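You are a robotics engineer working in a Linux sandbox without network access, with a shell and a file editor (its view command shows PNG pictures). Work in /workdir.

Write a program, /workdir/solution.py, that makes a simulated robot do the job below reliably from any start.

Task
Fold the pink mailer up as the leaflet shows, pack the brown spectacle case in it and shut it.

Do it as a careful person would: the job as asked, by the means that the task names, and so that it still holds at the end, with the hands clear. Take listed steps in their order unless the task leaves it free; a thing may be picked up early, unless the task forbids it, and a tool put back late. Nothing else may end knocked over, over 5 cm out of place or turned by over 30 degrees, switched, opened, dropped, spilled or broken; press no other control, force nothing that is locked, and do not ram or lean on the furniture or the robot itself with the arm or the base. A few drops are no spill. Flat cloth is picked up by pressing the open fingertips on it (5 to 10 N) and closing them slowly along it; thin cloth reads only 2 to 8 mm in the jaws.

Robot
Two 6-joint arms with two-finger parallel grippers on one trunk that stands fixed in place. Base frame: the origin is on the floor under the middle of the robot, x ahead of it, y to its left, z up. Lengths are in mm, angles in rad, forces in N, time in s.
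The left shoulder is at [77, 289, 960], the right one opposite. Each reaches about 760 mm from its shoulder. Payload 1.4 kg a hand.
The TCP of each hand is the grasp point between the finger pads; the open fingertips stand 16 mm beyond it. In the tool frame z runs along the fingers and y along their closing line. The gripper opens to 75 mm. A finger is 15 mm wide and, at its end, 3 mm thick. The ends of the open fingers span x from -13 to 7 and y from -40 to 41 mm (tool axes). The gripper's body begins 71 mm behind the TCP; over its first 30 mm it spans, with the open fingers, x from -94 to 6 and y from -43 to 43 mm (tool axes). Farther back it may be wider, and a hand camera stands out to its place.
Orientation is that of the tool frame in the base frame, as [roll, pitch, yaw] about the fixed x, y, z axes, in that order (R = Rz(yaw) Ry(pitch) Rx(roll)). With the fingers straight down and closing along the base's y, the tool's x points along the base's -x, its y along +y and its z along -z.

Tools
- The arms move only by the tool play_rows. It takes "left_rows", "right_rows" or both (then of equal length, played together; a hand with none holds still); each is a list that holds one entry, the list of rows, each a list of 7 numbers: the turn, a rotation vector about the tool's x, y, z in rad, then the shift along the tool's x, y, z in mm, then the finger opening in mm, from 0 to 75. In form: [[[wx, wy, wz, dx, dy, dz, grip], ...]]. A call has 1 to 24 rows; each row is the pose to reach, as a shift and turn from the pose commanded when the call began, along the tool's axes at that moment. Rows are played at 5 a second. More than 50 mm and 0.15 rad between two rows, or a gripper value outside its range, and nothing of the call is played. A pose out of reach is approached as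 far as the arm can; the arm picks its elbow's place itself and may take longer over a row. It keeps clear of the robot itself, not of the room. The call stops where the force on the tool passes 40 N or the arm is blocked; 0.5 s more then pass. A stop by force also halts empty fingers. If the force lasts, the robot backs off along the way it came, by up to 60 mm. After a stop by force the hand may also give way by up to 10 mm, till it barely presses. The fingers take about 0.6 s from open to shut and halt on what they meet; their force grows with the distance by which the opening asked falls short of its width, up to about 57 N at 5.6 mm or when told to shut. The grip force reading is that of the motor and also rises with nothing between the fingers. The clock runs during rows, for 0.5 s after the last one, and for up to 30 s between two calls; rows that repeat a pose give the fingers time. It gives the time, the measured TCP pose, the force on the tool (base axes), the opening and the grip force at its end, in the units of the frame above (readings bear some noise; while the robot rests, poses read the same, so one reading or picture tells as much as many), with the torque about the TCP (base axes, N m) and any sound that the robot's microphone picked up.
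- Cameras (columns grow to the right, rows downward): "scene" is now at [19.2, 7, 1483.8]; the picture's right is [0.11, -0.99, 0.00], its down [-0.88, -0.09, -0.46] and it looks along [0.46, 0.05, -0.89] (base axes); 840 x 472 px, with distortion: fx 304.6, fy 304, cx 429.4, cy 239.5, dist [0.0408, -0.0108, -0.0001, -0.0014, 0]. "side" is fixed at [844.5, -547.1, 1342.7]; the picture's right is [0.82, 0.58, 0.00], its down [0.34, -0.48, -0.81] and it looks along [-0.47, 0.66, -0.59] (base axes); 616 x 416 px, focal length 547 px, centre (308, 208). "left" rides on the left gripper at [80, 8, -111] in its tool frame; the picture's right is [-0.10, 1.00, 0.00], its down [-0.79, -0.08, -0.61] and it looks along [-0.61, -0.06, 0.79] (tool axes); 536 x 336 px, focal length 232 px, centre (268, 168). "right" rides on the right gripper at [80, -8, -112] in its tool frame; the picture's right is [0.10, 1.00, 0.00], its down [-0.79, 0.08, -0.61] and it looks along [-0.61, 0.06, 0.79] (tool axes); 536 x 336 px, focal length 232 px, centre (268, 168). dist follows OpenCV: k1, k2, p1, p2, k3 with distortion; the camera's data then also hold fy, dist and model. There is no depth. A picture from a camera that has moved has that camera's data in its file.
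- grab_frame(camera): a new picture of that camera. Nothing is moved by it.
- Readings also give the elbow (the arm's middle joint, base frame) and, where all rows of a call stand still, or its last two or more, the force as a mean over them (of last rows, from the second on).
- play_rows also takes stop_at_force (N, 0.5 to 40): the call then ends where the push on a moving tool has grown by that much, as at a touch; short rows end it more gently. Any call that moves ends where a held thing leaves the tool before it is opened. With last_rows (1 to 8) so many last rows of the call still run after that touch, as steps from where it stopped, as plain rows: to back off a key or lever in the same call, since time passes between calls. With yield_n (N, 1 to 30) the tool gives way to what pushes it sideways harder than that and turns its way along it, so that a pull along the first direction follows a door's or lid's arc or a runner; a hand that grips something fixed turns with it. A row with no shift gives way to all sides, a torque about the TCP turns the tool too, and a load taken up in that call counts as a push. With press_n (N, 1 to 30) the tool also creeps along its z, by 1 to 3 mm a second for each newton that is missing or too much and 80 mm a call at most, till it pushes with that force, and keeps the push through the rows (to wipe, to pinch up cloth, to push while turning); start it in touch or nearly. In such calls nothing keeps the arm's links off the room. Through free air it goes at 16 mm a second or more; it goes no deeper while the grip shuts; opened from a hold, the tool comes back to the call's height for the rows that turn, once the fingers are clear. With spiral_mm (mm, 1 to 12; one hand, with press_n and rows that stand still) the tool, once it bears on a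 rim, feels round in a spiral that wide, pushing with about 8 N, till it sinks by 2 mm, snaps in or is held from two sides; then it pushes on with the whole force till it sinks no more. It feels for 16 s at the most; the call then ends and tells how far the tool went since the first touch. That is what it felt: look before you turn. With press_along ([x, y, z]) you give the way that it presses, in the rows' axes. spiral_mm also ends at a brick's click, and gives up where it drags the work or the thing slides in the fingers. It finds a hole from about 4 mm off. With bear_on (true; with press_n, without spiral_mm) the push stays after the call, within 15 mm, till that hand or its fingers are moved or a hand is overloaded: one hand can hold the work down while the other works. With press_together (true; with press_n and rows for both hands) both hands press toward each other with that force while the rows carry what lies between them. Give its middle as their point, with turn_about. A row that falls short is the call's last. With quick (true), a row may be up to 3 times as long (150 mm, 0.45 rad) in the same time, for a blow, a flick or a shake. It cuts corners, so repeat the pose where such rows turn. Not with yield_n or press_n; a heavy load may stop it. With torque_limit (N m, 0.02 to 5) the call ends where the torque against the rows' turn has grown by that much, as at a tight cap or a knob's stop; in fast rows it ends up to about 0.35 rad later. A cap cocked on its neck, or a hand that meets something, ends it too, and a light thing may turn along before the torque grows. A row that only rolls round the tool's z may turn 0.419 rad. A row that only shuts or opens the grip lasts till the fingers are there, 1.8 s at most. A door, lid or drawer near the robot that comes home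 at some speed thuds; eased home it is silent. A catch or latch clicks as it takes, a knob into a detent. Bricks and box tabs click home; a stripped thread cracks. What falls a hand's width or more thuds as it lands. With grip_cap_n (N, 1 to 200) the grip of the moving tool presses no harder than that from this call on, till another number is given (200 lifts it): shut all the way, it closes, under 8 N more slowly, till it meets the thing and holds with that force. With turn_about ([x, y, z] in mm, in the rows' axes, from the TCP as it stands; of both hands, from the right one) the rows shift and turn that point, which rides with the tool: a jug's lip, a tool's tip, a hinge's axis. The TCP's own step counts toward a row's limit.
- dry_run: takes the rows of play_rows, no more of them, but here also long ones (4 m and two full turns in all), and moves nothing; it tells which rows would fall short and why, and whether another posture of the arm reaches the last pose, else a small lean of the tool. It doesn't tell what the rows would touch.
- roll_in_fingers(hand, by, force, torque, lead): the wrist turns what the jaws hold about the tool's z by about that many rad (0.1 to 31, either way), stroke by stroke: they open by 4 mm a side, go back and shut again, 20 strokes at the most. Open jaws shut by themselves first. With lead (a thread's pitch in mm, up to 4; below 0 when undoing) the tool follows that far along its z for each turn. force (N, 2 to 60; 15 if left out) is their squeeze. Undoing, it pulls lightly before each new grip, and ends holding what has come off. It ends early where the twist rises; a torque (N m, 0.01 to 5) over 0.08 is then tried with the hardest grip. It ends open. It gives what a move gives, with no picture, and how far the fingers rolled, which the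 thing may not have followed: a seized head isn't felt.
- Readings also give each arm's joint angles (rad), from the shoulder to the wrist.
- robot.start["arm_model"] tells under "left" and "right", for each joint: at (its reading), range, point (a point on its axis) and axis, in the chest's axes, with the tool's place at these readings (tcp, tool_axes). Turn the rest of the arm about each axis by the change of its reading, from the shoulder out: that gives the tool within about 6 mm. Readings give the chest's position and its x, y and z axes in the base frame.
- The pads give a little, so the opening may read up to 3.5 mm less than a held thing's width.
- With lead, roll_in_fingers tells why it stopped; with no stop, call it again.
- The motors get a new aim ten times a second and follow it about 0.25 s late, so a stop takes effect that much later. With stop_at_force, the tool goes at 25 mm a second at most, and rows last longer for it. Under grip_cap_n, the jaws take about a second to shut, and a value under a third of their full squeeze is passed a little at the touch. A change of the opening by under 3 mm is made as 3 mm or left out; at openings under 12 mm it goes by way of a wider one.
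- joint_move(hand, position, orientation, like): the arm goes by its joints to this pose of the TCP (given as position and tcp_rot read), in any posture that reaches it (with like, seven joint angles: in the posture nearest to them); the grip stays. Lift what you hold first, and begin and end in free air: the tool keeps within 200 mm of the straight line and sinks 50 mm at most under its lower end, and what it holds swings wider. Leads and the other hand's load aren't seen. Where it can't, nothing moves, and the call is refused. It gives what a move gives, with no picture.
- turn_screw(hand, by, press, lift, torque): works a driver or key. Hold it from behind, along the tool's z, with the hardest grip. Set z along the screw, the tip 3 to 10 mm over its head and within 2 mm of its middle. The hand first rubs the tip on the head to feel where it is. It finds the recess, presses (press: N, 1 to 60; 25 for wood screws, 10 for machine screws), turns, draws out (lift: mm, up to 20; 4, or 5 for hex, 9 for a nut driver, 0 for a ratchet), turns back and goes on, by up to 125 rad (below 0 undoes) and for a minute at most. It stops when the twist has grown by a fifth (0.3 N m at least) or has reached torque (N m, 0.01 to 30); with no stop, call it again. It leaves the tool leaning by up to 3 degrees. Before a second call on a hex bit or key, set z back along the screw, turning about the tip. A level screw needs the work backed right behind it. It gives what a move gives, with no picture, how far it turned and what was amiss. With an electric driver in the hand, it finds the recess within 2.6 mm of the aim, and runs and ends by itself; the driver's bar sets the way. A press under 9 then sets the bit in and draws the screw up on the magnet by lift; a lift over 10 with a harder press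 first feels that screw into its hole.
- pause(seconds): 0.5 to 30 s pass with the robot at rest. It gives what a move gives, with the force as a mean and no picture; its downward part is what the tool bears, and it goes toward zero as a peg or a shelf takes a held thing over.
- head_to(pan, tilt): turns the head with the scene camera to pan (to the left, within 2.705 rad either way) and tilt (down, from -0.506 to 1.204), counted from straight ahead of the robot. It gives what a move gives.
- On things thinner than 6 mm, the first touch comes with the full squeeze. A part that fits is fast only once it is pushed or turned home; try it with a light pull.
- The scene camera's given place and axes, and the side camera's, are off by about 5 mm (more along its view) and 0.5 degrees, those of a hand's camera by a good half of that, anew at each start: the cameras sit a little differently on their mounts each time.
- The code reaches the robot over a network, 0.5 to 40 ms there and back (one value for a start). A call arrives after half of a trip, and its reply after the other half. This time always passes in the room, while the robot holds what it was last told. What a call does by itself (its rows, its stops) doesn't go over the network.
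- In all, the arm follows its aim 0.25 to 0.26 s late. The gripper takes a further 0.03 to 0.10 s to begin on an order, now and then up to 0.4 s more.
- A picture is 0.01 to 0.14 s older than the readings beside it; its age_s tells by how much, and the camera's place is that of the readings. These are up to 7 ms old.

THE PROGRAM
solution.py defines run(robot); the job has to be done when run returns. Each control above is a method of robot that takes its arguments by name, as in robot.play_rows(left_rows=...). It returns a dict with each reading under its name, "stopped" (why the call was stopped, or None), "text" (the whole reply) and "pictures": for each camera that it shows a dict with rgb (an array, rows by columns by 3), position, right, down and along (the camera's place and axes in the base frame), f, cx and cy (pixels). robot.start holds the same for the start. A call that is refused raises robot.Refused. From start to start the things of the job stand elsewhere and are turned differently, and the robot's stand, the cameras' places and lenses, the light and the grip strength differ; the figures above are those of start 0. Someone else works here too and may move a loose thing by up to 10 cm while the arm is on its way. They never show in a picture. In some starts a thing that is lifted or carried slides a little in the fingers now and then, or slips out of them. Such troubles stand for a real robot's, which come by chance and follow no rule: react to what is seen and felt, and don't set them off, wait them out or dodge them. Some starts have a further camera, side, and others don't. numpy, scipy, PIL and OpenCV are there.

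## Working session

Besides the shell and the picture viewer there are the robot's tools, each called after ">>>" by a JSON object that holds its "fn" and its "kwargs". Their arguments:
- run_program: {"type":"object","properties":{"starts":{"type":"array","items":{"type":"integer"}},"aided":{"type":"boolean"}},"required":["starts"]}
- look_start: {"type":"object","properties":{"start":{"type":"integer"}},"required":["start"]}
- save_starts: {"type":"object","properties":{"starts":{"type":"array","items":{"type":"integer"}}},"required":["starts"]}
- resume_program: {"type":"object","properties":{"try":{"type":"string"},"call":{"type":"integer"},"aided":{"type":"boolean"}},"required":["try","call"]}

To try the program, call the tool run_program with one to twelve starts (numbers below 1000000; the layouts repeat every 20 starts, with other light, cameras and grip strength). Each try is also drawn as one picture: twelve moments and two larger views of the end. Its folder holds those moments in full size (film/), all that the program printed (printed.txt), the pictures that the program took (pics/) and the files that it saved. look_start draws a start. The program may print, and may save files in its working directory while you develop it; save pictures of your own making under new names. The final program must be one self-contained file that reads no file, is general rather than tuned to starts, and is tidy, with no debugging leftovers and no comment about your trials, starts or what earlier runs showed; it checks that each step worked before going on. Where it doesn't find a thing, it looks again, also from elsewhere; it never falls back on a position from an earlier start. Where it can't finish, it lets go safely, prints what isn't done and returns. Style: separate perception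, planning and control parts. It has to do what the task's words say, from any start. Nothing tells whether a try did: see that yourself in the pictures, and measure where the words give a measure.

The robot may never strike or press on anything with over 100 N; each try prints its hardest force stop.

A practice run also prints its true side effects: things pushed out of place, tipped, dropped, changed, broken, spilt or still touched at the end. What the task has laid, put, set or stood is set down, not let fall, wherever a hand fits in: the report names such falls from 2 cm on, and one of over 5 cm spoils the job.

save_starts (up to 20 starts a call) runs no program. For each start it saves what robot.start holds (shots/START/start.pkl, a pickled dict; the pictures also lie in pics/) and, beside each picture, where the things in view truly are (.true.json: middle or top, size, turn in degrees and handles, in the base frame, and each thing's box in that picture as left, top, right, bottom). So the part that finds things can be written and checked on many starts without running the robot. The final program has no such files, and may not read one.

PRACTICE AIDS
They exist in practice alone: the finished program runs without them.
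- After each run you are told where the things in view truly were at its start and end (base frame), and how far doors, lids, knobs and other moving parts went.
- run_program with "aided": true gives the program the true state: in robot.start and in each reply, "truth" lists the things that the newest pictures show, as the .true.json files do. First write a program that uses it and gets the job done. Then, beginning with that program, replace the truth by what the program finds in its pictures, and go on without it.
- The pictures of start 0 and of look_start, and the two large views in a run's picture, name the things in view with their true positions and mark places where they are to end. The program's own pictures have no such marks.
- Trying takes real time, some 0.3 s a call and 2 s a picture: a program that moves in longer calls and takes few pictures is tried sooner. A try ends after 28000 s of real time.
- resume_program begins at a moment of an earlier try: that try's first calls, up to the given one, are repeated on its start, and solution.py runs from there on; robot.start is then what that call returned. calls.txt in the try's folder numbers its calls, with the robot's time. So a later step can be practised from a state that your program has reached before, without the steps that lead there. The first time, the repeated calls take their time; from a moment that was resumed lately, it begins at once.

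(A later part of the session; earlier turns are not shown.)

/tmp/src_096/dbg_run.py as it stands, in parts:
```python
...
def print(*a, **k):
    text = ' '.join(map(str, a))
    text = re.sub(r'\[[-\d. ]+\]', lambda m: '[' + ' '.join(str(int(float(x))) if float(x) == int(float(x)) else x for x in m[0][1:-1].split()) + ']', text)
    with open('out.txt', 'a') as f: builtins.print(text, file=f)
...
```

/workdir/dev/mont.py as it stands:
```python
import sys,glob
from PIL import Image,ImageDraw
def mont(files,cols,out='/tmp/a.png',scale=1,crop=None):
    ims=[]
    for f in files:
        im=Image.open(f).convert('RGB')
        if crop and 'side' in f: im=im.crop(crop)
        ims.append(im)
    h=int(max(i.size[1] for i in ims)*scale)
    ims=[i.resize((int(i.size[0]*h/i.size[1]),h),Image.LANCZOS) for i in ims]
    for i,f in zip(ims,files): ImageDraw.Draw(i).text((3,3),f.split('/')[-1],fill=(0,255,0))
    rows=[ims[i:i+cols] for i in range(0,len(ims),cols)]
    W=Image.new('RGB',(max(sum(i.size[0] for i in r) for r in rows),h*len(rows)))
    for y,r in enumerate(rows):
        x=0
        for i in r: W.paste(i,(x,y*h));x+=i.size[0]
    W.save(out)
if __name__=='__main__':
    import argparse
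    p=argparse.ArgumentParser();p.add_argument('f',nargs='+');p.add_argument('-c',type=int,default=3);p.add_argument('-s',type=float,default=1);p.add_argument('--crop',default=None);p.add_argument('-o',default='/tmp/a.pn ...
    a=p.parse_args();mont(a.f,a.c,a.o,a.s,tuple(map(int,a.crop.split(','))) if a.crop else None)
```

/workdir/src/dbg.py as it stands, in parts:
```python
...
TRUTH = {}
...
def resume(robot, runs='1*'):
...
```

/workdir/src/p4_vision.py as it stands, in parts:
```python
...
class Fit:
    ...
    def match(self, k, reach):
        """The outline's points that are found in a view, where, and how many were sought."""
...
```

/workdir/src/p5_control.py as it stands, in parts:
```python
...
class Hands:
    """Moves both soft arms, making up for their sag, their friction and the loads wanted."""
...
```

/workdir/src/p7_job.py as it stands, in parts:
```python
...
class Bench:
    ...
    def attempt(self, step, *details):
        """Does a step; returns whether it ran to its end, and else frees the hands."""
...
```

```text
truly, at the end (base frame, mm): pink mailer middle [408.0, -6.0, 741.0], turned -88.0 degrees; brown spectacle case middle [412.0, -7.0, 759.0], turned -84.0 degrees; pink mailer inside top [412.0, -6.0, 743.0], turned -88.0 degrees; pink mailer right wall top middle [411.0, -101.0, 793.0], turned to 80.0 degrees (shut 90.0, open 0.0); pink mailer left wall top middle [404.0, 89.0, 793.0], turned to 88.4 degrees (shut 90.0, open 0.0); pink mailer right front ear middle [379.0, -102.0, 766.0], turned to 89.5 degrees (shut 90.0, open 0.0); pink mailer left front ear middle [372.0, 88.0, 766.0], turned to 89.5 degrees (shut 90.0, open 0.0); pink mailer right outer wall middle [411.0, -104.0, 767.0], turned to 89.5 degrees (shut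 90.0, open 0.0); pink mailer left outer wall middle [404.0, 92.0, 767.0], turned to 89.4 degrees (shut 90.0, open 0.0); pink mailer right inner wall middle [411.0, -97.0, 769.0], turned to 99.1 degrees (shut 90.0, open 0.0); pink mailer left inner wall middle [404.0, 85.0, 768.0], turned to 90.8 degrees (shut 90.0, open 0.0); pink mailer right lid wing middle [410.0, -91.0, 772.0], turned to 95.7 degrees (shut 90.0, open 0.0); pink mailer left lid wing middle [404.0, 79.0, 772.0], turned to 95.3 degrees (shut 90.0, open 0.0); pink mailer left back ear middle [436.0, 90.0, 765.0], turned to 89.5 degrees (shut 90.0, open 0.0); pink mailer right back ear middle [442.0, -100.0, 765.0], turned to 89.5 degrees (shut 90.0, open 0.0); pink mailer front wall middle [351.0, -8.0, 767.0], turned to 89.1 degrees (shut 90.0, open 0.0)
truly, parts that move: pink mailer front wall turns from 90 (shut) to 0 (open) degrees: 0 at the start, -0.1 to 160.7 on the way, 89.1 at the end; pink mailer left back ear turns from 90 (shut) to 0 (open) degrees: 0 at the start, -18.4 to 156.9 on the way, 89.5 at the end; pink mailer left outer wall turns from 90 (shut) to 0 (open) degrees: -0 at the start, -4.2 to 90.5 on the way, 89.4 at the end; pink mailer left wall top turns from 90 (shut) to 0 (open) degrees: 0 at the start, -0.2 to 98.9 on the way, 88.4 at the end; pink mailer left inner wall turns from 90 (shut) to 0 (open) degrees: 0 at the start, 0 to 106.7 on the way, 90.8 at the end; pink mailer left front ear turns from 90 (shut) to 0 (open) degrees: -0 at the start, -77.5 to 167.3 on the way, 89.5 at the end; pink mailer right front ear turns from 90 (shut) to 0 (open) degrees: -0 at the start, -74.2 to 156.2 on the way, 89.5 at the end; pink mailer left lid wing turns from 90 (shut) to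 0 (open) degrees: 0 at the start, -16.5 to 172 on the way, 95.3 at the end

start 29: the program ran to its end; ended at 1383 s after 793 calls; force stops 0; side effects: none; picture: runs/106_start29/film.png
truly, at the start (base frame, mm): pink mailer middle [378.0, 250.0, 741.0], turned -15.0 degrees; brown spectacle case middle [622.0, -6.0, 756.0], turned -87.0 degrees; pink mailer inside top [379.0, 253.0, 743.0], turned -15.0 degrees; pink mailer left outer wall middle [258.0, 282.0, 741.0], turned to -0.0 degrees (shut 90.0, open 0.0); pink mailer left wall top middle [230.0, 289.0, 741.0], turned to 0.0 degrees (shut 90.0, open 0.0); pink mailer left inner wall middle [203.0, 296.0, 741.0], turned to 0.0 degrees (shut 90.0, open 0.0); pink mailer left back ear middle [283.0, 358.0, 741.0], turned to 0.0 degrees (shut 90.0, open 0.0); pink mailer left front ear middle [241.0, 202.0, 741.0], turned to -0.0 degrees (shut 90.0, open 0.0); pink mailer back wall middle [399.0, 329.0, 741.0], turned to -0.0 degrees (shut 90.0, open 0.0); pink mailer front wall middle [357.0, 171.0, 741.0], turned to 0.0 degrees (shut 90.0, open 0.0); pink mailer left lid wing middle [318.0, 435.0, 741.0], turned to 0.0 degrees (shut 90.0, open 0.0); pink mailer lid middle [420.0, 406.0, 741.0], turned to -0.0 degrees (shut 90.0, open 0.0); pink mailer right outer wall middle [497.0, 217.0, 741.0], turned to -0.0 degrees (shut 90.0, open 0.0); pink mailer right back ear middle [514.0, 297.0, 741.0], turned to 0.0 degrees (shut 90.0, open 0.0); pink mailer right front ear middle [472.0, 141.0, 741.0], turned to -0.0 degrees (shut 90.0, open 0.0); pink mailer tuck flap middle [440.0, 481.0, 741.0], turned to -0.0 degrees (shut 90.0, open 0.0)
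truly, at the end (base frame, mm): pink mailer middle [434.0, 106.0, 741.0], turned -81.0 degrees; brown spectacle case middle [441.0, 104.0, 759.0], turned -78.0 degrees; pink mailer inside top [438.0, 107.0, 743.0], turned -81.0 degrees; pink mailer left wall top middle [419.0, 200.0, 792.0], turned to 92.0 degrees (shut 90.0, open 0.0); pink mailer left front ear middle [387.0, 195.0, 766.0], turned to 89.5 degrees (shut 90.0, open 0.0); pink mailer left outer wall middle [418.0, 203.0, 767.0], turned to 89.5 degrees (shut 90.0, open 0.0); pink mailer left inner wall middle [419.0, 196.0, 767.0], turned to 87.2 degrees (shut 90.0, open 0.0); pink mailer left lid wing middle [420.0, 190.0, 772.0], turned to 96.2 degrees (shut 90.0, open 0.0); pink mailer left back ear middle [450.0, 205.0, 765.0], turned to 89.5 degrees (shut 90.0, open 0.0); pink mailer front wall middle [378.0, 97.0, 767.0], turned to 89.2 degrees (shut 90.0, open 0.0); pink mailer tuck flap middle [381.0, 97.0, 766.0], turned to 88.3 degrees (shut 90.0, open 0.0); pink mailer lid middle [434.0, 106.0, 790.0], turned to 91.1 degrees (shut 90.0, open 0.0); pink mailer back wall middle [489.0, 115.0, 767.0], turned to 91.3 degrees (shut 90.0, open 0.0); leaflet middle [625.0, 530.0, 873.0], turned -35.0 degrees; pink mailer right wall top middle [449.0, 12.0, 793.0], turned to 82.2 degrees (shut 90.0, open 0.0); pink mailer right lid wing middle [447.0, 22.0, 772.0], turned to 96.0 degrees (shut 90.0, open 0.0)
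truly, parts that move: pink mailer left outer wall turns from 90 (shut) to 0 (open) degrees: -0 at the start, -3 to 90.6 on the way, 89.5 at the end; pink mailer left wall top turns from 90 (shut) to 0 (open) degrees: 0 at the start, -0.1 to 99.1 on the way, 92 at the end; pink mailer left inner wall turns from 90 (shut) to 0 (open) degrees: 0 at the start, -0.2 to 109.1 on the way, 87.2 at the end; pink mailer left back ear turns from 90 (shut) to 0 (open) degrees: 0 at the start, -21.9 to 159.4 on the way, 89.5 at the end; pink mailer left front ear turns from 90 (shut) to 0 (open) degrees: -0 at the start, -76 to 170.6 on the way, 89.5 at the end; pink mailer back wall turns from 90 (shut) to 0 (open) degrees: -0 at the start, -0.2 to 144.4 on the way, 91.3 at the end; pink mailer front wall turns from 90 (shut) to 0 (open) degrees: 0 at the start, -0.2 to 160.2 on the way, 89.2 at the end; pink mailer left lid wing turns from 90 (shut) to 0 (open) degrees: 0 at the start, -15.3 to 172 on the way, 96.2 at the end

start 30: the program ran to its end; ended at 1330 s after 744 calls; force stops 0; side effects: none; picture: runs/106_start30/film.png
truly, at the start (base frame, mm): pink mailer middle [360.0, 81.0, 741.0], turned 3.0 degrees; brown spectacle case middle [575.0, -41.0, 756.0], turned -98.0 degrees; pink mailer inside top [360.0, 85.0, 743.0], turned 3.0 degrees; pink mailer lid middle [353.0, 243.0, 741.0], turned to -0.0 degrees (shut 90.0, open 0.0); pink mailer front wall middle [364.0, -1.0, 741.0], turned to 0.0 degrees (shut 90.0, open 0.0); pink mailer back wall middle [356.0, 163.0, 741.0], turned to -0.0 degrees (shut 90.0, open 0.0); pink mailer left front ear middle [244.0, -5.0, 741.0], turned to -0.0 degrees (shut 90.0, open 0.0);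 pink mailer left lid wing middle [247.0, 240.0, 741.0], turned to 0.0 degrees (shut 90.0, open 0.0); pink mailer tuck flap middle [349.0, 320.0, 741.0], turned to -0.0 degrees (shut 90.0, open 0.0); pink mailer left back ear middle [237.0, 156.0, 741.0], turned to 0.0 degrees (shut 90.0, open 0.0); pink mailer right lid wing middle [458.0, 250.0, 741.0], turned to 0.0 degrees (shut 90.0, open 0.0); pink mailer right back ear middle [476.0, 167.0, 741.0], turned to 0.0 degrees (shut 90.0, open 0.0); pink mailer right front ear middle [483.0, 6.0, 741.0], turned to -0.0 degrees (shut 90.0, open 0.0); pink mailer left outer wall middle [236.0, 75.0, 741.0], turned to -0.0 degrees (shut 90.0, open 0.0); pink mailer left wall top middle [207.0, 74.0, 741.0], turned to 0.0 degrees (shut 90.0, open 0.0); pink mailer right outer wall middle [484.0, 87.0, 741.0], turned to -0.0 degrees (shut 90.0, open 0.0)
truly, at the end (base frame, mm): pink mailer middle [400.0, 0.0, 741.0], turned -92.0 degrees; brown spectacle case middle [409.0, 1.0, 759.0], turned -89.0 degrees; pink mailer inside top [404.0, 0.0, 743.0], turned -92.0 degrees; pink mailer left lid wing middle [443.0, 84.0, 849.0], turned to 96.6 degrees (shut 90.0, open 0.0); pink mailer right lid wing middle [437.0, -92.0, 849.0], turned to 77.6 degrees (shut 90.0, open 0.0); pink mailer tuck flap middle [460.0, -2.0, 924.0], turned to -0.1 degrees (shut 90.0, open 0.0); pink mailer left wall top middle [404.0, 95.0, 793.0], turned to 88.9 degrees (shut 90.0, open 0.0); pink mailer right wall top middle [397.0, -95.0, 793.0], turned to 78.8 degrees (shut 90.0, open 0.0); pink mailer lid middle [458.0, -2.0, 847.0], turned to -1.4 degrees (shut 90.0, open 0.0); pink mailer right front ear middle [365.0, -94.0, 766.0],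 turned to 89.5 degrees (shut 90.0, open 0.0); pink mailer left front ear middle [372.0, 96.0, 766.0], turned to 89.5 degrees (shut 90.0, open 0.0); pink mailer left outer wall middle [404.0, 99.0, 767.0], turned to 89.4 degrees (shut 90.0, open 0.0); pink mailer left inner wall middle [403.0, 92.0, 768.0], turned to 90.3 degrees (shut 90.0, open 0.0); pink mailer right inner wall middle [397.0, -91.0, 769.0], turned to 100.2 degrees (shut 90.0, open 0.0); pink mailer right outer wall middle [397.0, -98.0, 767.0], turned to 89.6 degrees (shut 90.0, open 0.0); pink mailer left back ear middle [435.0, 94.0, 766.0], turned to 89.5 degrees (shut 90.0, open 0.0)
truly, parts that move: pink mailer lid turns from 90 (shut) to 0 (open) degrees: -0 at the start, -4.7 to 3.4 on the way, -1.4 at the end; pink mailer front wall turns from 90 (shut) to 0 (open) degrees: 0 at the start, -0.2 to 160.4 on the way, 89.5 at the end; pink mailer back wall turns from 90 (shut) to 0 (open) degrees: -0 at the start, -0.1 to 143.7 on the way, 89.9 at the end; pink mailer left front ear turns from 90 (shut) to 0 (open) degrees: -0 at the start, -76.6 to 168.4 on the way, 89.5 at the end; pink mailer left lid wing turns from 90 (shut) to 0 (open) degrees: 0 at the start, -19.5 to 172 on the way, 96.6 at the end; pink mailer tuck flap turns from 90 (shut) to 0 (open) degrees: -0 at the start, -0.1 to 0.2 on the way, -0.1 at the end; pink mailer left back ear turns from 90 (shut) to 0 (open) degrees: 0 at the start, -19.6 to 158.8 on the way, 89.5 at the end; pink mailer right lid wing turns from 90 (shut) to 0 (open) degrees: 0 at the start, 0 to 148.6 on the way, 77.6 at the end

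start 31: the program ran to its end; ended at 1474 s after 877 calls; force stops 0; side effects: none; picture: runs/106_start31/film.png
truly, at the start (base frame, mm): pink mailer middle [357.0, 98.0, 741.0], turned -26.0 degrees; brown spectacle case middle [621.0, -10.0, 756.0], turned 158.0 degrees; pink mailer inside top [359.0, 102.0, 743.0], turned -26.0 degrees; pink mailer front wall middle [321.0, 25.0, 741.0], turned to 0.0 degrees (shut 90.0, open 0.0); pink mailer right front ear middle [428.0, -27.0, 741.0], turned to -0.0 degrees (shut 90.0, open 0.0); pink mailer left outer wall middle [246.0, 153.0, 741.0], turned to -0.0 degrees (shut 90.0, open 0.0); pink mailer left back ear middle [286.0, 223.0, 741.0], turned to 0.0 degrees (shut 90.0, open 0.0); pink mailer left wall top middle [220.0, 166.0, 741.0], turned to 0.0 degrees (shut 90.0, open 0.0); pink mailer left inner wall middle [195.0, 178.0, 741.0], turned to 0.0 degrees (shut 90.0, open 0.0); pink mailer back wall middle [393.0, 172.0, 741.0], turned to -0.0 degrees (shut 90.0, open 0.0); pink mailer right outer wall middle [468.0, 43.0, 741.0], turned to -0.0 degrees (shut 90.0, open 0.0); pink mailer left front ear middle [214.0, 79.0, 741.0], turned to -0.0 degrees (shut 90.0, open 0.0); pink mailer left lid wing middle [335.0, 292.0, 741.0], turned to 0.0 degrees (shut 90.0, open 0.0); pink mailer right wall top middle [494.0, 30.0, 741.0], turned to 0.0 degrees (shut 90.0, open 0.0); pink mailer right inner wall middle [519.0, 18.0, 741.0], turned to 0.0 degrees (shut 90.0, open 0.0); pink mailer lid middle [429.0, 244.0, 741.0], turned to -0.0 degrees (shut 90.0, open 0.0)
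truly, at the end (base frame, mm): pink mailer middle [401.0, 9.0, 741.0], turned -86.0 degrees; brown spectacle case middle [397.0, 9.0, 759.0], turned -83.0 degrees; pink mailer inside top [405.0, 9.0, 743.0], turned -86.0 degrees; pink mailer tuck flap middle [410.0, 10.0, 911.0], turned to 42.6 degrees (shut 90.0, open 0.0); pink mailer left lid wing middle [418.0, 96.0, 843.0], turned to 95.5 degrees (shut 90.0, open 0.0); pink mailer right lid wing middle [431.0, -79.0, 843.0], turned to 79.8 degrees (shut 90.0, open 0.0); pink mailer left wall top middle [394.0, 104.0, 793.0], turned to 82.4 degrees (shut 90.0, open 0.0); pink mailer right wall top middle [408.0, -86.0, 793.0], turned to 83.8 degrees (shut 90.0, open 0.0); pink mailer lid middle [442.0, 12.0, 846.0], turned to 13.2 degrees (shut 90.0, open 0.0); pink mailer left front ear middle [362.0, 102.0, 766.0], turned to 89.5 degrees (shut 90.0, open 0.0); pink mailer left outer wall middle [394.0, 107.0, 767.0], turned to 89.5 degrees (shut 90.0, open 0.0); pink mailer right front ear middle [376.0, -88.0, 766.0], turned to 89.5 degrees (shut 90.0, open 0.0); pink mailer left inner wall middle [395.0, 100.0, 768.0], turned to 96.7 degrees (shut 90.0, open 0.0); pink mailer right outer wall middle [408.0, -89.0, 767.0], turned to 89.5 degrees (shut 90.0, open 0.0); pink mailer right inner wall middle [407.0, -82.0, 768.0], turned to 95.4 degrees (shut 90.0, open 0.0); pink mailer left back ear middle [426.0, 106.0, 765.0], turned to 89.5 degrees (shut 90.0, open 0.0)
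truly, parts that move: pink mailer front wall turns from 90 (shut) to 0 (open) degrees: 0 at the start, 0 to 160.7 on the way, 89.7 at the end; pink mailer right front ear turns from 90 (shut) to 0 (open) degrees: -0 at the start, -77.5 to 150 on the way, 89.5 at the end; pink mailer left outer wall turns from 90 (shut) to 0 (open) degrees: -0 at the start, -3.9 to 90.6 on the way, 89.5 at the end; pink mailer left back ear turns from 90 (shut) to 0 (open) degrees: 0 at the start, -13.8 to 158.6 on the way, 89.5 at the end; pink mailer left wall top turns from 90 (shut) to 0 (open) degrees: 0 at the start, -0.3 to 91.7 on the way, 82.4 at the end; pink mailer left inner wall turns from 90 (shut) to 0 (open) degrees: 0 at the start, -0.2 to 130 on the way, 96.7 at the end; pink mailer back wall turns from 90 (shut) to 0 (open) degrees: -0 at the start, -0.1 to 141.3 on the way, 91.3 at the end; pink mailer right outer wall turns from 90 (shut) to 0 (open) degrees: -0 at the start, -0.1 to 90.8 on the way, 89.5 at the end

start 35: the program ran to its end; ended at 1461 s after 861 calls; force stops 0; side effects: none; picture: runs/106_start35/film.png
truly, at the start (base frame, mm): pink mailer middle [379.0, 56.0, 741.0], turned -73.0 degrees; brown spectacle case middle [670.0, -82.0, 756.0], turned 114.0 degrees; pink mailer inside top [382.0, 57.0, 743.0], turned -73.0 degrees; pink mailer right front ear middle [337.0, -82.0, 741.0], turned to -0.0 degrees (shut 90.0, open 0.0); pink mailer left front ear middle [266.0, 147.0, 741.0], turned to -0.0 degrees (shut 90.0, open 0.0); pink mailer left outer wall middle [342.0, 175.0, 741.0], turned to -0.0 degrees (shut 90.0, open 0.0); pink mailer left wall top middle [333.0, 202.0, 741.0], turned to 0.0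 degrees (shut 90.0, open 0.0); pink mailer left inner wall middle [325.0, 229.0, 741.0], turned to 0.0 degrees (shut 90.0, open 0.0); pink mailer right wall top middle [424.0, -90.0, 741.0], turned to 0.0 degrees (shut 90.0, open 0.0); pink mailer right outer wall middle [415.0, -62.0, 741.0], turned to -0.0 degrees (shut 90.0, open 0.0); pink mailer right inner wall middle [432.0, -117.0, 741.0], turned to 0.0 degrees (shut 90.0, open 0.0); pink mailer front wall middle [301.0, 32.0, 741.0], turned to 0.0 degrees (shut 90.0, open 0.0); pink mailer left back ear middle [420.0, 194.0, 741.0], turned to 0.0 degrees (shut 90.0, open 0.0); pink mailer right back ear middle [491.0, -34.0, 741.0], turned to 0.0 degrees (shut 90.0, open 0.0); pink mailer back wall middle [457.0, 80.0, 741.0], turned to -0.0 degrees (shut 90.0, open 0.0); pink mailer left lid wing middle [504.0, 205.0, 741.0], turned to 0.0 degrees (shut 90.0, open 0.0)
truly, at the end (base frame, mm): pink mailer middle [384.0, -5.0, 741.0], turned -92.0 degrees; brown spectacle case middle [389.0, -5.0, 759.0], turned -92.0 degrees; pink mailer inside top [388.0, -5.0, 743.0], turned -92.0 degrees; pink mailer right wall top middle [380.0, -100.0, 793.0], turned to 77.5 degrees (shut 90.0, open 0.0); pink mailer left wall top middle [388.0, 90.0, 792.0], turned to 92.1 degrees (shut 90.0, open 0.0); pink mailer right front ear middle [348.0, -99.0, 766.0], turned to 89.5 degrees (shut 90.0, open 0.0); pink mailer left front ear middle [356.0, 91.0, 766.0], turned to 89.5 degrees (shut 90.0, open 0.0); pink mailer right outer wall middle [380.0, -103.0, 767.0], turned to 89.6 degrees (shut 90.0, open 0.0); pink mailer right inner wall middle [380.0, -96.0, 769.0], turned to 101.5 degrees (shut 90.0, open 0.0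); pink mailer left outer wall middle [388.0, 93.0, 767.0], turned to 89.5 degrees (shut 90.0, open 0.0); pink mailer right lid wing middle [380.0, -90.0, 772.0], turned to 96.8 degrees (shut 90.0, open 0.0); pink mailer left inner wall middle [388.0, 86.0, 767.0], turned to 87.1 degrees (shut 90.0, open 0.0); pink mailer left lid wing middle [387.0, 80.0, 772.0], turned to 95.3 degrees (shut 90.0, open 0.0); pink mailer right back ear middle [412.0, -101.0, 765.0], turned to 89.5 degrees (shut 90.0, open 0.0); pink mailer left back ear middle [419.0, 89.0, 765.0], turned to 89.5 degrees (shut 90.0, open 0.0); leaflet middle [632.0, 334.0, 873.0], turned -51.0 degrees
truly, parts that move: pink mailer right front ear turns from 90 (shut) to 0 (open) degrees: -0 at the start, -76.3 to 155.6 on the way, 89.5 at the end; pink mailer left front ear turns from 90 (shut) to 0 (open) degrees: -0 at the start, -76.3 to 172 on the way, 89.5 at the end; pink mailer left outer wall turns from 90 (shut) to 0 (open) degrees: -0 at the start, -3 to 90.6 on the way, 89.5 at the end; pink mailer left wall top turns from 90 (shut) to 0 (open) degrees: 0 at the start, -0.5 to 104.5 on the way, 92.1 at the end; pink mailer left inner wall turns from 90 (shut) to 0 (open) degrees: 0 at the start, -101.9 to 110.3 on the way, 87.1 at the end; pink mailer right wall top turns from 90 (shut) to 0 (open) degrees: 0 at the start, -0.1 to 98 on the way, 77.5 at the end; pink mailer right outer wall turns from 90 (shut) to 0 (open) degrees: -0 at the start, -0.1 to 90.5 on the way, 89.6 at the end; pink mailer right inner wall turns from 90 (shut) to 0 (open) degrees: 0 at the start, -0.1 to 117.7 on the way, 101.5 at the end
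```

```bash
cd /workdir; cat > odd <<'E'
#!/bin/sh
# odd RUN : only unusual steps
/workdir/brief $1 | python3 -c "
import sys,re
L=[l.rstrip() for l in sys.stdin if '~~' not in l and 'left the tool' not in l and 'click, click' not in l]
def name(l):
    m=re.match(r'\d+@\d+ ([a-z ]+?) (\d) ',l); return m and (m[1],int(m[2]))
for i,l in enumerate(L):
    n=name(l); m=re.match(r'\d+@.*?\[(\S+) (\S+) (\S+)\]',l)
    if l.startswith('    packed'):
        if name(L[i-1]) and name(L[i-1])[0] in('pack case','centre case'): print(l)
        continue
    if l.startswith('    case'): continue
    if m:
        end=next((k for k in range(i,len(L)) if L[k].startswith('===')),len(L))
        again=n and n[0] not in('slide blank','shift tray') and (n[1]>1 or any(name(k)==(n[0],2) for k in L[i:end]))
        if not(again or abs(float(m[1]))>6 or abs(float(m[2]))+abs(float(m[3]))>22 or not n or n[0]=='centre case'): continue
    print(re.sub(r' +',' ',l.replace('/workdir/runs/',''))[:125])
"
E
chmod +x odd; ./odd 106
```

```text
=== 106_start20
 calibrated [8, 8] 1.33
1@61 412,38,-78 [0 0 1]
 close_side_wall: the left wall isn't in the jaws
15@448 close side wall left 1 412,-37,-82 [-11 19 -31] LO=52 LT=56 LI=12 LBE=90 0.66 ERR lid+4
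16@452 411,-35,-82 [0 -2 -1] LBE=85 0.64 ERR lid+4
18@508 close side wall left 2 428,-23,-70 [0 4 3] LO=89 LT=89 LI=90 LBE=90 ERR LW-7
    packed [7 6 19] 3 seen [8 5 3]
20@539 centre case 1 416,-27,-74 [-2 -2 -8]
    packed [4 9 19] 2 seen [7 9 3]
=== 106_start21
 calibrated [8, 8] 0.73
1@60 480,86,-68 [0 0 0]
3@94 lift side flap left 1 434,83,-68 [0 0 -1] LI=5
4@111 lift side flap left 2 437,76,-67 [1 7 0] LI=21
    packed [-2 7 19] 2 seen [-1 8 1]
=== 106_start23
 calibrated [8, 8] 0.75
1@60 275,99,-38 [0 3 -1]
4@113 lift side flap left 1 425,-14,-68 [1 2 -1] LI=3
5@130 lift side flap left 2 429,-20,-68 [0 7 1] LI=22
 !! t857 ['stopped in row 1 (left hand): the force on the tool passed its limit at 40 N (the readings are from after the stop
 close_side_wall: stopped in row 1 (left hand): the force on the tool passed its limit at 40 N (the readings are from after t
17@493 close side wall left 1 446,-36,-68 [0 24 3] front=91 LO=43 LT=20 LI=63 vs[1 3 4] ERR LO-9 LI-15 LBE+7 LW-6
19@551 close side wall left 2 425,-26,-71 [-1 6 1] LO=90 LT=83 LI=97 LBE=90 vs[0 1 4]
    packed [4 10 19] 1 seen [8 10 2]
21@582 centre case 1 425,-28,-72 [1 0 2] vs[1 2 4]
    packed [2 9 19] 2 seen [6 8 3]
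=== 106_start24
 !! t85 ["left hand out of reach, : row 12 (row 12: the arm would meet the robot's body; short by 4.0 mm and 0.087 rad)"]
 !! t87 ["left hand out of reach, : row 2 (row 2: the arm would meet the robot's body; short by 5.0 mm and 0.087 rad)"]
 !! t135 ["left hand out of reach, : row 9 (row 9: the arm would meet the robot's body; short by 3.0 mm and 0.0 rad)"]
 !! t137 ["left hand out of reach, : row 2 (row 2: the arm would meet the robot's body; short by 14.0 mm and 0.105 rad)"]
 !! t202 ["left hand out of reach, : row 9 (row 9: the arm would meet the robot's body; short by 8.0 mm and 0.017 rad)"]
 TROUBLE the flat mailer can't be made out
=== 106_start26
 calibrated [8, 8] 0.81
1@73 384,157,-52 [0 2 0]
 !! t369 ['stopped in row 2 (right hand): the force on the tool passed its limit at 40 N (the readings are from after the sto
 raise_back_wall: stopped in row 2 (right hand): the force on the tool passed its limit at 40 N (the readings are from after 
7@187 raise back wall 1 400,59,-44 [22 21 -57] back=50 LW=-4
8@191 400,58,-44 [0 0 -1] ERR tuck+81
9@221 raise back wall 2 407,58,-49 [-4 5 5] back=81 LBE=-7 RBE=-7
18@509 close side wall left 1 425,79,-69 [-1 8 3] LO=89 LT=85 LI=94 LBE=90 ERR lid+4 LO-28 LI-74 LFE-6 LBE-7
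19@561 close side wall left 2 426,83,-71 [-2 -4 3] LT=92 LI=87 vs[0 -4 2] ERR LO-25 LI-65 LBE-7
20@613 close side wall left 3 427,83,-72 [-1 1 0]
    packed [2 10 19] 1 seen [4 11 1]
=== 106_start28
 calibrated [8, 8] 0.85
1@73 391,87,-22 [0 1 -1]
    packed [4 4 19] 3 seen [5 4 3]
=== 106_start29
 calibrated [8, 8] 0.88
1@59 377,250,-15 [0 2 -1]
5@127 lift side flap right 1 435,142,-66 [0 1 -1]
6@140 lift side flap right 2 435,141,-67 [0 1 -1]
7@153 lift side flap right 3 435,139,-67 [0 1 -1]
8@167 lift side flap right 4 434,140,-67 [0 -1 0] RI=9
9@180 lift side flap right 5 435,139,-67 [0 1 0]
10@194 lift side flap right 6 434,139,-67 [0 -1 0] RI=17
22@553 close side wall left 1 432,135,-68 [-1 11 5] LO=90 LT=84 LI=95 LBE=90 0.67 ERR LO-74 LI-197 LFE-10
23@605 close side wall left 2 432,132,-69 [-1 3 0] LT=92 LI=87
    packed [4 9 19] 2 seen [7 9 3]
=== 106_start30
 calibrated [8, 7] 0.94
1@62 361,77,2 [0 6 0] vs[0 6 0] ERR LI+46
5@134 lift side flap left 1 433,-22,-66 [0 -1 -1] LI=3
6@148 lift side flap left 2 432,-21,-66 [0 -1 0]
7@163 lift side flap left 3 432,-21,-66 [0 0 -1] vs[0 4 1]
8@177 lift side flap left 4 432,-23,-65 [1 2 0]
9@193 lift side flap left 5 436,-29,-65 [1 7 1] LI=19
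10@206 lift side flap right 1 435,-29,-65 [0 0 0]
11@223 lift side flap right 2 433,-22,-66 [-1 -7 0] RI=19
 !! t975 ["right hand out of reach, : row 1 (row 1: the arm can't take that pose from this posture; short by 0.0 mm and 0.052
 crease_side_wall: a hand fell short of its place
 !! t1097 ["right hand out of reach, : row 1 (row 1: the arm can't take that pose from this posture; short by 0.0 mm and 0.05
 pack_case: a hand fell short of its place
24@607 pack case 1 409,-32,-73 [-3 6 -19]
    packed [-6 5 19] 4 seen [-4 4 4]
26@630 centre case 1 396,-3,-89 [-1 0 -2] vs[1 1 4]
    packed [-1 8 19] 3 seen [-1 7 2]
 !! t1244 ['right hand out of reach, : row 4 (row 4: the arm would meet the other arm; short by 2.0 mm and 0.052 rad)']
 double_wing: a hand fell short of its place
29@694 double wing right 1 392,-4,-90 [-2 -3 -2] RW=57
 !! t1284 ['right hand out of reach, : row 1 (row 1: the arm would meet the other arm; short by 6.0 mm and 0.0 rad)']
 double_wing: a hand fell short of its place
30@720 double wing right 2 395,-3,-92 [-3 -1 3] RW=78
 !! t1322 ['right hand out of reach, : row 2 (row 2: the arm would meet the other arm; short by 5.0 mm and 0.0 rad)']
 double_wing: a hand fell short of its place
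31@744 double wing right 3 395,-6,-93 [0 3 1]
 TROUBLE the step 'double wing right' doesn't succeed
=== 106_start31
 calibrated [8, 8] 0.78
1@61 353,89,-29 [0 1 -2]
16@503 close side wall left 1 431,-27,-68 [-2 13 -11] front=90 LO=52 LT=28 LI=75 LBE=86 ERR LI-7
18@561 close side wall left 2 424,-12,-70 [0 6 -1] LO=90 LT=79 LI=100 LBE=90 ERR LO-30 LI-147 LFE-9 LW-6
19@613 close side wall left 3 419,-20,-69 [1 6 -8] ERR LO-30 LI-148
20@665 close side wall left 4 418,-31,-67 [1 10 -4] ERR LO-30 LI-148
    packed [2 5 19] 2 seen [4 5 2]
 !! t1282 ['right hand out of reach, : row 2 (row 2: the arm would meet the other arm; short by 4.0 mm and 0.0 rad)']
 double_wing: a hand fell short of its place
26@772 double wing right 1 399,-1,-88 [-2 -5 0] RW=65
 !! t1319 ['right hand out of reach, : row 2 (row 2: the arm would meet the other arm; short by 3.0 mm and 0.0 rad)']
 double_wing: a hand fell short of its place
27@795 double wing right 2 400,-2,-89 [-1 2 1]
 !! t1359 ['right hand out of reach, : row 1 (row 1: the arm would meet the other arm; short by 5.0 mm and 0.0 rad)']
 double_wing: a hand fell short of its place
28@821 double wing right 3 404,-3,-90 [-1 1 4] RW=80
31@857 crease lid 1 400,-0,-87 [0 -1 0] tuck=42 RT=84 RI=95 lid=12
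32@867 crease lid 2 401,-0,-87 [0 0 0]
33@877 crease lid 3 401,0,-87 [0 -1 0]
 TROUBLE the step 'crease lid' doesn't succeed
=== 106_start35
 calibrated [8, 8] 0.73
1@72 377,65,-70 [0 1 1]
16@505 close side wall left 1 421,-42,-68 [1 32 -5] front=89 LO=51 LT=37 LBE=85 ERR lid+4
 !! t940 ['the left forearm leant on something, up to 8 N']
17@561 close side wall left 2 434,-108,-64 [4 66 -13] front=92 LO=25 LT=56 LFE=120 LBE=81 ERR lid+5 LFE-38
18@565 433,-107,-63 [1 -1 0] LFE=88
20@621 close side wall left 3 426,-27,-69 [1 7 1] LO=90 LT=85 LI=94 LBE=90 ERR lid+4 LO-29 LI-147 LFE+7 LBE-11 LW-7
21@673 close side wall left 4 426,-33,-69 [0 6 -3] LT=92 LI=87 ERR LW-7
    packed [0 6 19] 1 seen [0 5 0]
```

```bash
cd /workdir; ./step 106_start26 'raise back wall 1'; grep -h "LOOK6 " runs/106_start26/out.txt | cut -c1-100; for s in 21 23 29 30 20 26 28 31 35; do grep -h '^up ' runs/106_start$s/out.txt | cut -c1-110 | sed "s/^up  */$s /"; done; cd src; cat > x_b.py <<'E'
def main(robot):
    b = resume(robot); TRUTH['watch']=['right','left']
    Hands.back_off = lambda h: [h.robot.grab_frame(camera=c) for c in ('right','left','scene')]
    b.attempt(raise_back_wall)
E
./mk x_b.py
```

```text
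>> raise back wall 1
  ~~ box [-4, 5, 6] call 174 raise_back_wall | bench.hold("left", [behind.shifted([-100, -40, 80]), behind.shifted([-
  !! t369 ['stopped in row 2 (right hand): the force on the tool passed its limit at 40 N (the readings are from after the stop); ']
  ~~ box [22, 21, -54] call 180 raise_back_wall | bench.drive(left=ways, right=braced(hold[-1], ways))
raise_back_wall: stopped in row 2 (right hand): the force on the tool passed its limit at 40 N (the readings are from after the stop); 
  ~~ box [4, -2, -6] call 184 look | Bench.look(self); state(self, f"s{TRUTH['n']:02d}", quiet=True)
LOOK7 call 187 t378 at 400,59,-44 moved [22 21 -57] vs [0 1 -1] 0.92 front=18 back=50 LI=21 LW=-4 RI=20 cpu9 ERR 
LOOK6 call 168 t341 at 443,101,-66 moved [0 1 1] vs [0 0 0] 0.91 front=18 back=45 LI=21 RI=20 cpu3 E
21 l tip [-162 -4 11] err [7 -1 -13] rot 2 f [-1 0 16] w31/0N box [-1 -1 1] LI=5
21 l tip [-167 -4 19] err [-3 -1 -10] rot 1 f [0 1 16] w44/14N box [0 5 1] LI=53
21 r tip [167 -5 17] err [2 -2 -10] rot 1 f [2 0 18] w45/9N box [-1 -4 1] LI=21 RI=48
23 l tip [-168 -4 6] err [5 1 -15] rot 1 f [0 1 12] w24/0N box [0 -4 -2] LI=3
23 l tip [-172 -3 15] err [-6 1 -12] rot 1 f [-14 -4 24] w44/12N box [0 0 -3] LI=52
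23 r tip [167 -6 17] err [4 -1 -10] rot 1 f [2 2 18] w44/13N box [0 -4 -2] LI=22 RI=49
29 l tip [-170 -5 19] err [-5 -2 -10] rot 1 f [-3 1 17] w44/12N box [0 1 -1] LI=48
29 r tip [171 -5 7] err [-3 0 -1] rot 0 f [-1 -2 21] w63/8N box [0 -1 -1] LI=19 RT=11 RI=12
29 r tip [171 -5 7] err [-3 0 -2] rot 1 f [0 -2 21] w64/8N box [0 0 -1] 
29 r tip [170 -6 8] err [-3 -1 -1] rot 0 f [0 -1 21] w64/9N box [0 0 -1] 
29 r tip [173 -6 12] err [2 -1 -4] rot 1 f [1 0 20] w50/13N box [0 -1 -1] RT=4 RI=31
29 r tip [172 -5 7] err [-3 0 -1] rot 0 f [0 2 22] w60/8N box [0 0 -1] RT=8 RI=25
29 r tip [174 -6 11] err [2 -1 -5] rot 1 f [1 -1 20] w45/14N box [0 -1 -1] RT=0 RI=44
30 l tip [-160 0 2] err [11 2 -21] rot 3 f [3 1 15] w0/2N box [-1 -8 -2] LI=3
30 l tip [-166 -4 7] err [9 0 -13] rot 2 f [1 -1 16] w19/0N box [0 -5 -1] 
30 l tip [-158 -1 3] err [13 1 -20] rot 3 f [4 1 14] w0/33N box [0 -5 -2] 
30 l tip [-169 -1 9] err [4 1 -11] rot 1 f [3 2 18] w28/0N box [0 -3 -1] LI=7
30 l tip [-169 -3 17] err [-1 -1 -9] rot 0 f [0 1 18] w45/16N box [0 4 -1] LI=49
30 r tip [167 -12 -1] err [-5 -4 -6] rot 0 f [-2 1 16] w31/0N box [0 -1 -3] LI=19
30 r tip [164 -6 13] err [1 0 -10] rot 1 f [1 3 16] w44/13N box [-1 -6 -2] RI=48
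20 l tip [-170 -5 19] err [-6 -1 -10] rot 1 f [-5 -1 18] w44/11N box [1 1 0] LI=48
20 r tip [168 -4 17] err [6 1 -10] rot 0 f [3 0 17] w45/10N box [0 -3 1] LI=19 RI=48
26 l tip [-171 -5 19] err [-6 -1 -9] rot 1 f [-4 0 18] w44/13N box [0 0 -1] LI=50
26 r tip [170 -6 16] err [4 -1 -10] rot 1 f [2 0 18] w44/12N box [0 -2 1] LI=20 RI=50
28 l tip [-171 -4 18] err [-5 0 -10] rot 1 f [-4 1 17] w45/8N box [0 -2 -1] LI=50
28 r tip [167 -4 15] err [6 0 -10] rot 1 f [4 4 15] w44/13N box [0 -3 -1] LI=20 RI=49
31 l tip [-175 -5 17] err [-6 -1 -9] rot 2 f [-2 0 16] w45/14N box [-1 -2 -1] LI=44
31 r tip [169 -6 13] err [6 0 -10] rot 1 f [3 1 17] w45/9N box [0 -2 -2] LI=17 RI=50
35 l tip [-173 -4 18] err [-7 -2 -10] rot 2 f [-2 0 17] w44/9N box [1 -2 -1] LI=51
35 r tip [169 -5 18] err [7 0 -9] rot 1 f [3 1 18] w44/11N box [0 -2 -1] LI=17 RI=50
```

>>> {"fn": "resume_program", "kwargs": {"try": "106_start26", "call": 168, "aided": true}}

```text
start 26: the program ran to its end; ended at 384 s after 25 calls; force stops 0; side effects: none; picture: runs/107_start26/film.png
truly, at the start (base frame, mm): pink mailer middle [375.0, 155.0, 741.0], turned -53.0 degrees; brown spectacle case middle [625.0, 82.0, 756.0], turned -34.0 degrees; pink mailer inside top [379.0, 157.0, 743.0], turned -53.0 degrees; pink mailer left outer wall middle [301.0, 254.0, 741.0], turned to -0.0 degrees (shut 90.0, open 0.0); pink mailer left wall top middle [283.0, 277.0, 741.0], turned to 0.0 degrees (shut 90.0, open 0.0); pink mailer left front ear middle [239.0, 202.0, 741.0], turned to -0.0 degrees (shut 90.0, open 0.0); pink mailer left back ear middle [368.0, 299.0, 741.0], turned to 0.0 degrees (shut 90.0, open 0.0); pink mailer left inner wall middle [266.0, 300.0, 741.0], turned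 to 0.0 degrees (shut 90.0, open 0.0); pink mailer front wall middle [310.0, 106.0, 741.0], turned to 0.0 degrees (shut 90.0, open 0.0); pink mailer back wall middle [441.0, 204.0, 741.0], turned to -0.0 degrees (shut 90.0, open 0.0); pink mailer right front ear middle [383.0, 11.0, 741.0], turned to -0.0 degrees (shut 90.0, open 0.0); pink mailer left lid wing middle [443.0, 338.0, 741.0], turned to 0.0 degrees (shut 90.0, open 0.0); pink mailer lid middle [505.0, 253.0, 741.0], turned to -0.0 degrees (shut 90.0, open 0.0); pink mailer right outer wall middle [450.0, 56.0, 741.0], turned to -0.0 degrees (shut 90.0, open 0.0); pink mailer right wall top middle [467.0, 33.0, 741.0], turned to 0.0 degrees (shut 90.0, open 0.0); pink mailer right inner wall middle [484.0, 10.0, 741.0], turned to 0.0 degrees (shut 90.0, open 0.0)
truly, at the end (base frame, mm): pink mailer middle [437.0, 95.0, 741.0], turned -69.0 degrees; brown spectacle case middle [616.0, -182.0, 756.0], turned 10.0 degrees; pink mailer inside top [441.0, 97.0, 743.0], turned -69.0 degrees; pink mailer right front ear middle [406.0, -45.0, 749.0], turned to 0.1 degrees (shut 90.0, open 0.0); pink mailer front wall middle [362.0, 66.0, 749.0], turned to 18.0 degrees (shut 90.0, open 0.0); pink mailer left lid wing middle [470.0, 221.0, 847.0], turned to -2.5 degrees (shut 90.0, open 0.0); pink mailer left back ear middle [453.0, 230.0, 765.0], turned to -5.9 degrees (shut 90.0, open 0.0); pink mailer right outer wall middle [482.0, -20.0, 742.0], turned to 0.0 degrees (shut 90.0, open 0.0); pink mailer left inner wall middle [373.0, 263.0, 751.0], turned to 21.1 degrees (shut 90.0, open 0.0); pink mailer right wall top middle [492.0, -47.0, 742.0], turned to -0.2 degrees (shut 90.0, open 0.0); pink mailer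 left wall top middle [382.0, 238.0, 742.0], turned to 1.0 degrees (shut 90.0, open 0.0); pink mailer right inner wall middle [502.0, -72.0, 750.0], turned to 19.9 degrees (shut 90.0, open 0.0); pink mailer left outer wall middle [393.0, 211.0, 741.0], turned to -0.0 degrees (shut 90.0, open 0.0); pink mailer right back ear middle [539.0, 7.0, 765.0], turned to -5.9 degrees (shut 90.0, open 0.0); pink mailer right lid wing middle [545.0, 24.0, 847.0], turned to 1.3 degrees (shut 90.0, open 0.0); pink mailer back wall middle [494.0, 117.0, 767.0], turned to 79.6 degrees (shut 90.0, open 0.0)
truly, parts that move: pink mailer left outer wall turns from 90 (shut) to 0 (open) degrees: -0 at the start, -3.2 to 11.1 on the way, -0 at the end; pink mailer left wall top turns from 90 (shut) to 0 (open) degrees: 0 at the start, -0.1 to 10.9 on the way, 1 at the end; pink mailer left front ear turns from 90 (shut) to 0 (open) degrees: -0 at the start, -0 to 0.3 on the way, 0.3 at the end; pink mailer left back ear turns from 90 (shut) to 0 (open) degrees: 0 at the start, -19.3 to 4.1 on the way, -5.9 at the end; pink mailer left inner wall turns from 90 (shut) to 0 (open) degrees: 0 at the start, 0 to 49.9 on the way, 21.1 at the end; pink mailer front wall turns from 90 (shut) to 0 (open) degrees: 0 at the start, 0 to 47.7 on the way, 18 at the end; pink mailer back wall turns from 90 (shut) to 0 (open) degrees: -0 at the start, -0.2 to 143.4 on the way, 79.6 at the end; pink mailer right front ear turns from 90 (shut) to 0 (open) degrees: -0 at the start, -0 to 0.1 on the way, 0.1 at the end
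```

```bash
cd /workdir; ./last | cut -c1-130 | tail -n 24; d=$(ls -d runs/* | tail -1); python3 dev/mont.py $d/pics/*right.png $d/pics/*scene.png -c 2 -s 1
```

```text
182     l tip [-69 36 56] err [1 -2 1] rot 1 f [0 3 0] w0/41N box [-2 2 1] 
183     r tip [25 -33 -1] err [5 0 -4] rot 1 f [0 -4 12] w0/37N box [-2 2 1] back=127
183     l tip [-68 28 50] err [1 -3 1] rot 1 f [0 3 1] w0/41N box [-2 2 1] 
184     r tip [25 -33 -1] err [5 0 -4] rot 1 f [0 -4 12] w0/38N box [-2 2 1] back=134
184     l tip [-67 23 45] err [1 -2 1] rot 1 f [0 5 1] w0/41N box [-2 2 1] 
185     r tip [25 -33 -1] err [5 0 -4] rot 1 f [1 -4 12] w0/38N box [-2 2 1] LBE=-2 back=136
185     l tip [-67 22 43] err [1 3 4] rot 1 f [-1 4 2] w0/42N box [-2 2 1] 
186     r tip [25 -33 -1] err [5 0 -4] rot 1 f [2 -3 11] w0/37N box [-2 2 1] LBE=-8 back=139
186     l tip [-66 19 40] err [2 4 6] rot 1 f [-1 5 3] w0/42N box [-2 2 1] 
187     r tip [25 -33 -2] err [5 0 -4] rot 1 f [0 -3 12] w0/37N box [-2 2 1] LBE=-12 back=141 lid=1
187     l tip [-66 18 38] err [2 7 8] rot 1 f [-2 4 6] w0/40N box [-2 2 1] 
188     r tip [24 -33 -1] err [4 0 -4] rot 1 f [2 -4 12] w0/37N box [-2 2 1] LBE=-17 back=143 lid=-2
188     l tip [-67 17 36] err [1 7 8] rot 1 f [-1 4 9] w0/42N box [-2 2 1] 
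189     r tip [24 -33 -1] err [4 0 -4] rot 1 f [1 -4 12] w0/38N box [-2 2 1] LBE=-19
189     l tip [-67 16 35] err [1 6 8] rot 1 f [-1 6 10] w0/41N box [-2 2 1] 
end     l tip [-67 16 35] err [1 6 8] rot 1 f [-1 6 10] w0/41N box [-2 2 1] 
190     r tip [24 -35 -2] err [4 -2 -5] rot 1 f [2 -2 13] w0/38N box [-2 2 1] LBE=-6 back=87 lid=1 RBE=-6
190     l tip [-76 72 64] err [-1 0 -2] rot 0 f [1 -1 0] w0/42N box [-2 2 1] 
191     r tip [24 -35 -2] err [4 -2 -5] rot 1 f [1 -2 12] w0/38N box [-2 2 1] back=80
191     l tip [-186 87 125] err [0 0 -1] rot 1 f [1 0 0] w0/41N box [-2 2 1] 
192     r tip [24 -35 27] err [0 0 0] rot 0 f [-1 1 -1] w0/38N box [-2 2 1] 
192     l tip [-186 87 125] err [0 0 -1] rot 1 f [0 0 -1] w0/41N box [-2 2 1] 
193     r tip [59 -93 68] err [0 -2 -2] rot 1 f [-1 2 -1] w0/37N box [-2 2 1] 
193     l tip [-186 87 125] err [0 0 -1] rot 1 f [0 1 -1] w0/40N box [-2 2 1] Traceback (most recent call last):
  File "/workdir/dev/mont.py", line 21, in <module>
    a=p.parse_args();mont(a.f,a.c,a.o,a.s,tuple(map(int,a.crop.split(','))) if a.crop else None)
                     ~~~~^^^^^^^^^^^^^^^^^^^^^^^^^^^^^^^^^^^^^^^^^^^^^^^^^^^^^^^^^^^^^^^^^^^^^^^
  File "/workdir/dev/mont.py", line 6, in mont
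    im=Image.open(f).convert('RGB')
       ~~~~~~~~~~^^^
    fp = builtins.open(filename, "rb")
FileNotFoundError: [Errno 2] No such file or directory: 'runs/107_start26/pics/*right.png'
```

```bash
cd /workdir; ./last | cut -c1-120 | sed -n 10,30p
```

```text
172     l tip [-318 -53 225] err [-1 -1 1] rot 1 f [1 2 1] w75/0N box [0 0 0] 
173     r tip [23 -38 -2] err [3 -5 -5] rot 2 f [2 -4 15] w0/37N box [0 0 0] 
173     l tip [-178 94 108] err [-1 2 1] rot 0 f [1 -1 0] w0/41N box [0 0 0] 
  ~~ box [-3, 4, 5] call 174 raise_back_wall | bench.hold("left", [behind.shifted([-100, -40, 80]), behind.shifted([-
174     r tip [23 -36 -2] err [3 -3 -5] rot 1 f [1 -1 12] w0/37N box [-3 3 4] back=46
174     l tip [-83 135 24] err [-6 4 -3] rot 1 f [-3 -1 0] w0/41N box [-3 3 4] 
175     r tip [23 -36 -2] err [3 -3 -5] rot 1 f [2 -5 16] w0/38N box [-4 3 5] back=55
175     l tip [-83 116 32] err [-6 2 -10] rot 2 f [-1 2 -1] w0/41N box [-4 3 5] 
176     r tip [24 -35 -2] err [4 -2 -5] rot 1 f [2 -2 12] w0/37N box [-4 4 6] LW=4 back=64
176     l tip [-83 99 42] err [-6 -6 -9] rot 2 f [-2 2 -1] w0/41N box [-4 4 6] 
  ~~ box [-2, 2, 2] call 177 raise_back_wall | bench.drive(left=ways, right=braced(hold[-1], ways))
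177     r tip [24 -34 -1] err [4 -1 -4] rot 1 f [3 -6 17] w0/38N box [-5 5 7] LW=-3 back=71
177     l tip [-81 92 52] err [-4 -4 -7] rot 2 f [-1 1 -4] w0/41N box [-5 5 7] 
178     r tip [25 -33 0] err [5 0 -3] rot 1 f [2 -6 17] w0/37N box [-5 6 6] LBE=4 LW=-11 back=77
178     l tip [-82 83 59] err [-5 -1 -7] rot 1 f [-2 4 -4] w0/41N box [-5 6 6] 
179     r tip [25 -33 1] err [5 0 -2] rot 1 f [2 -6 17] w0/37N box [-5 6 6] LBE=2 LW=-18 back=87
179     l tip [-82 73 63] err [-7 1 -4] rot 1 f [-3 4 -2] w0/41N box [-5 6 6] 
  ~~ box [3, -2, -6] call 180 raise_back_wall | bench.drive(left=ways, right=braced(hold[-1], ways))
180     r tip [25 -34 -1] err [5 -1 -4] rot 1 f [1 -4 12] w0/38N box [-2 2 1] LW=-2 back=114 lid=2
180     l tip [-72 36 66] err [1 -23 1] rot 6 f [-1 0 2] w0/42N box [-2 2 1] 
181     r tip [25 -34 -1] err [5 -1 -4] rot 1 f [1 -6 13] w0/37N box [-2 2 1] back=111
```

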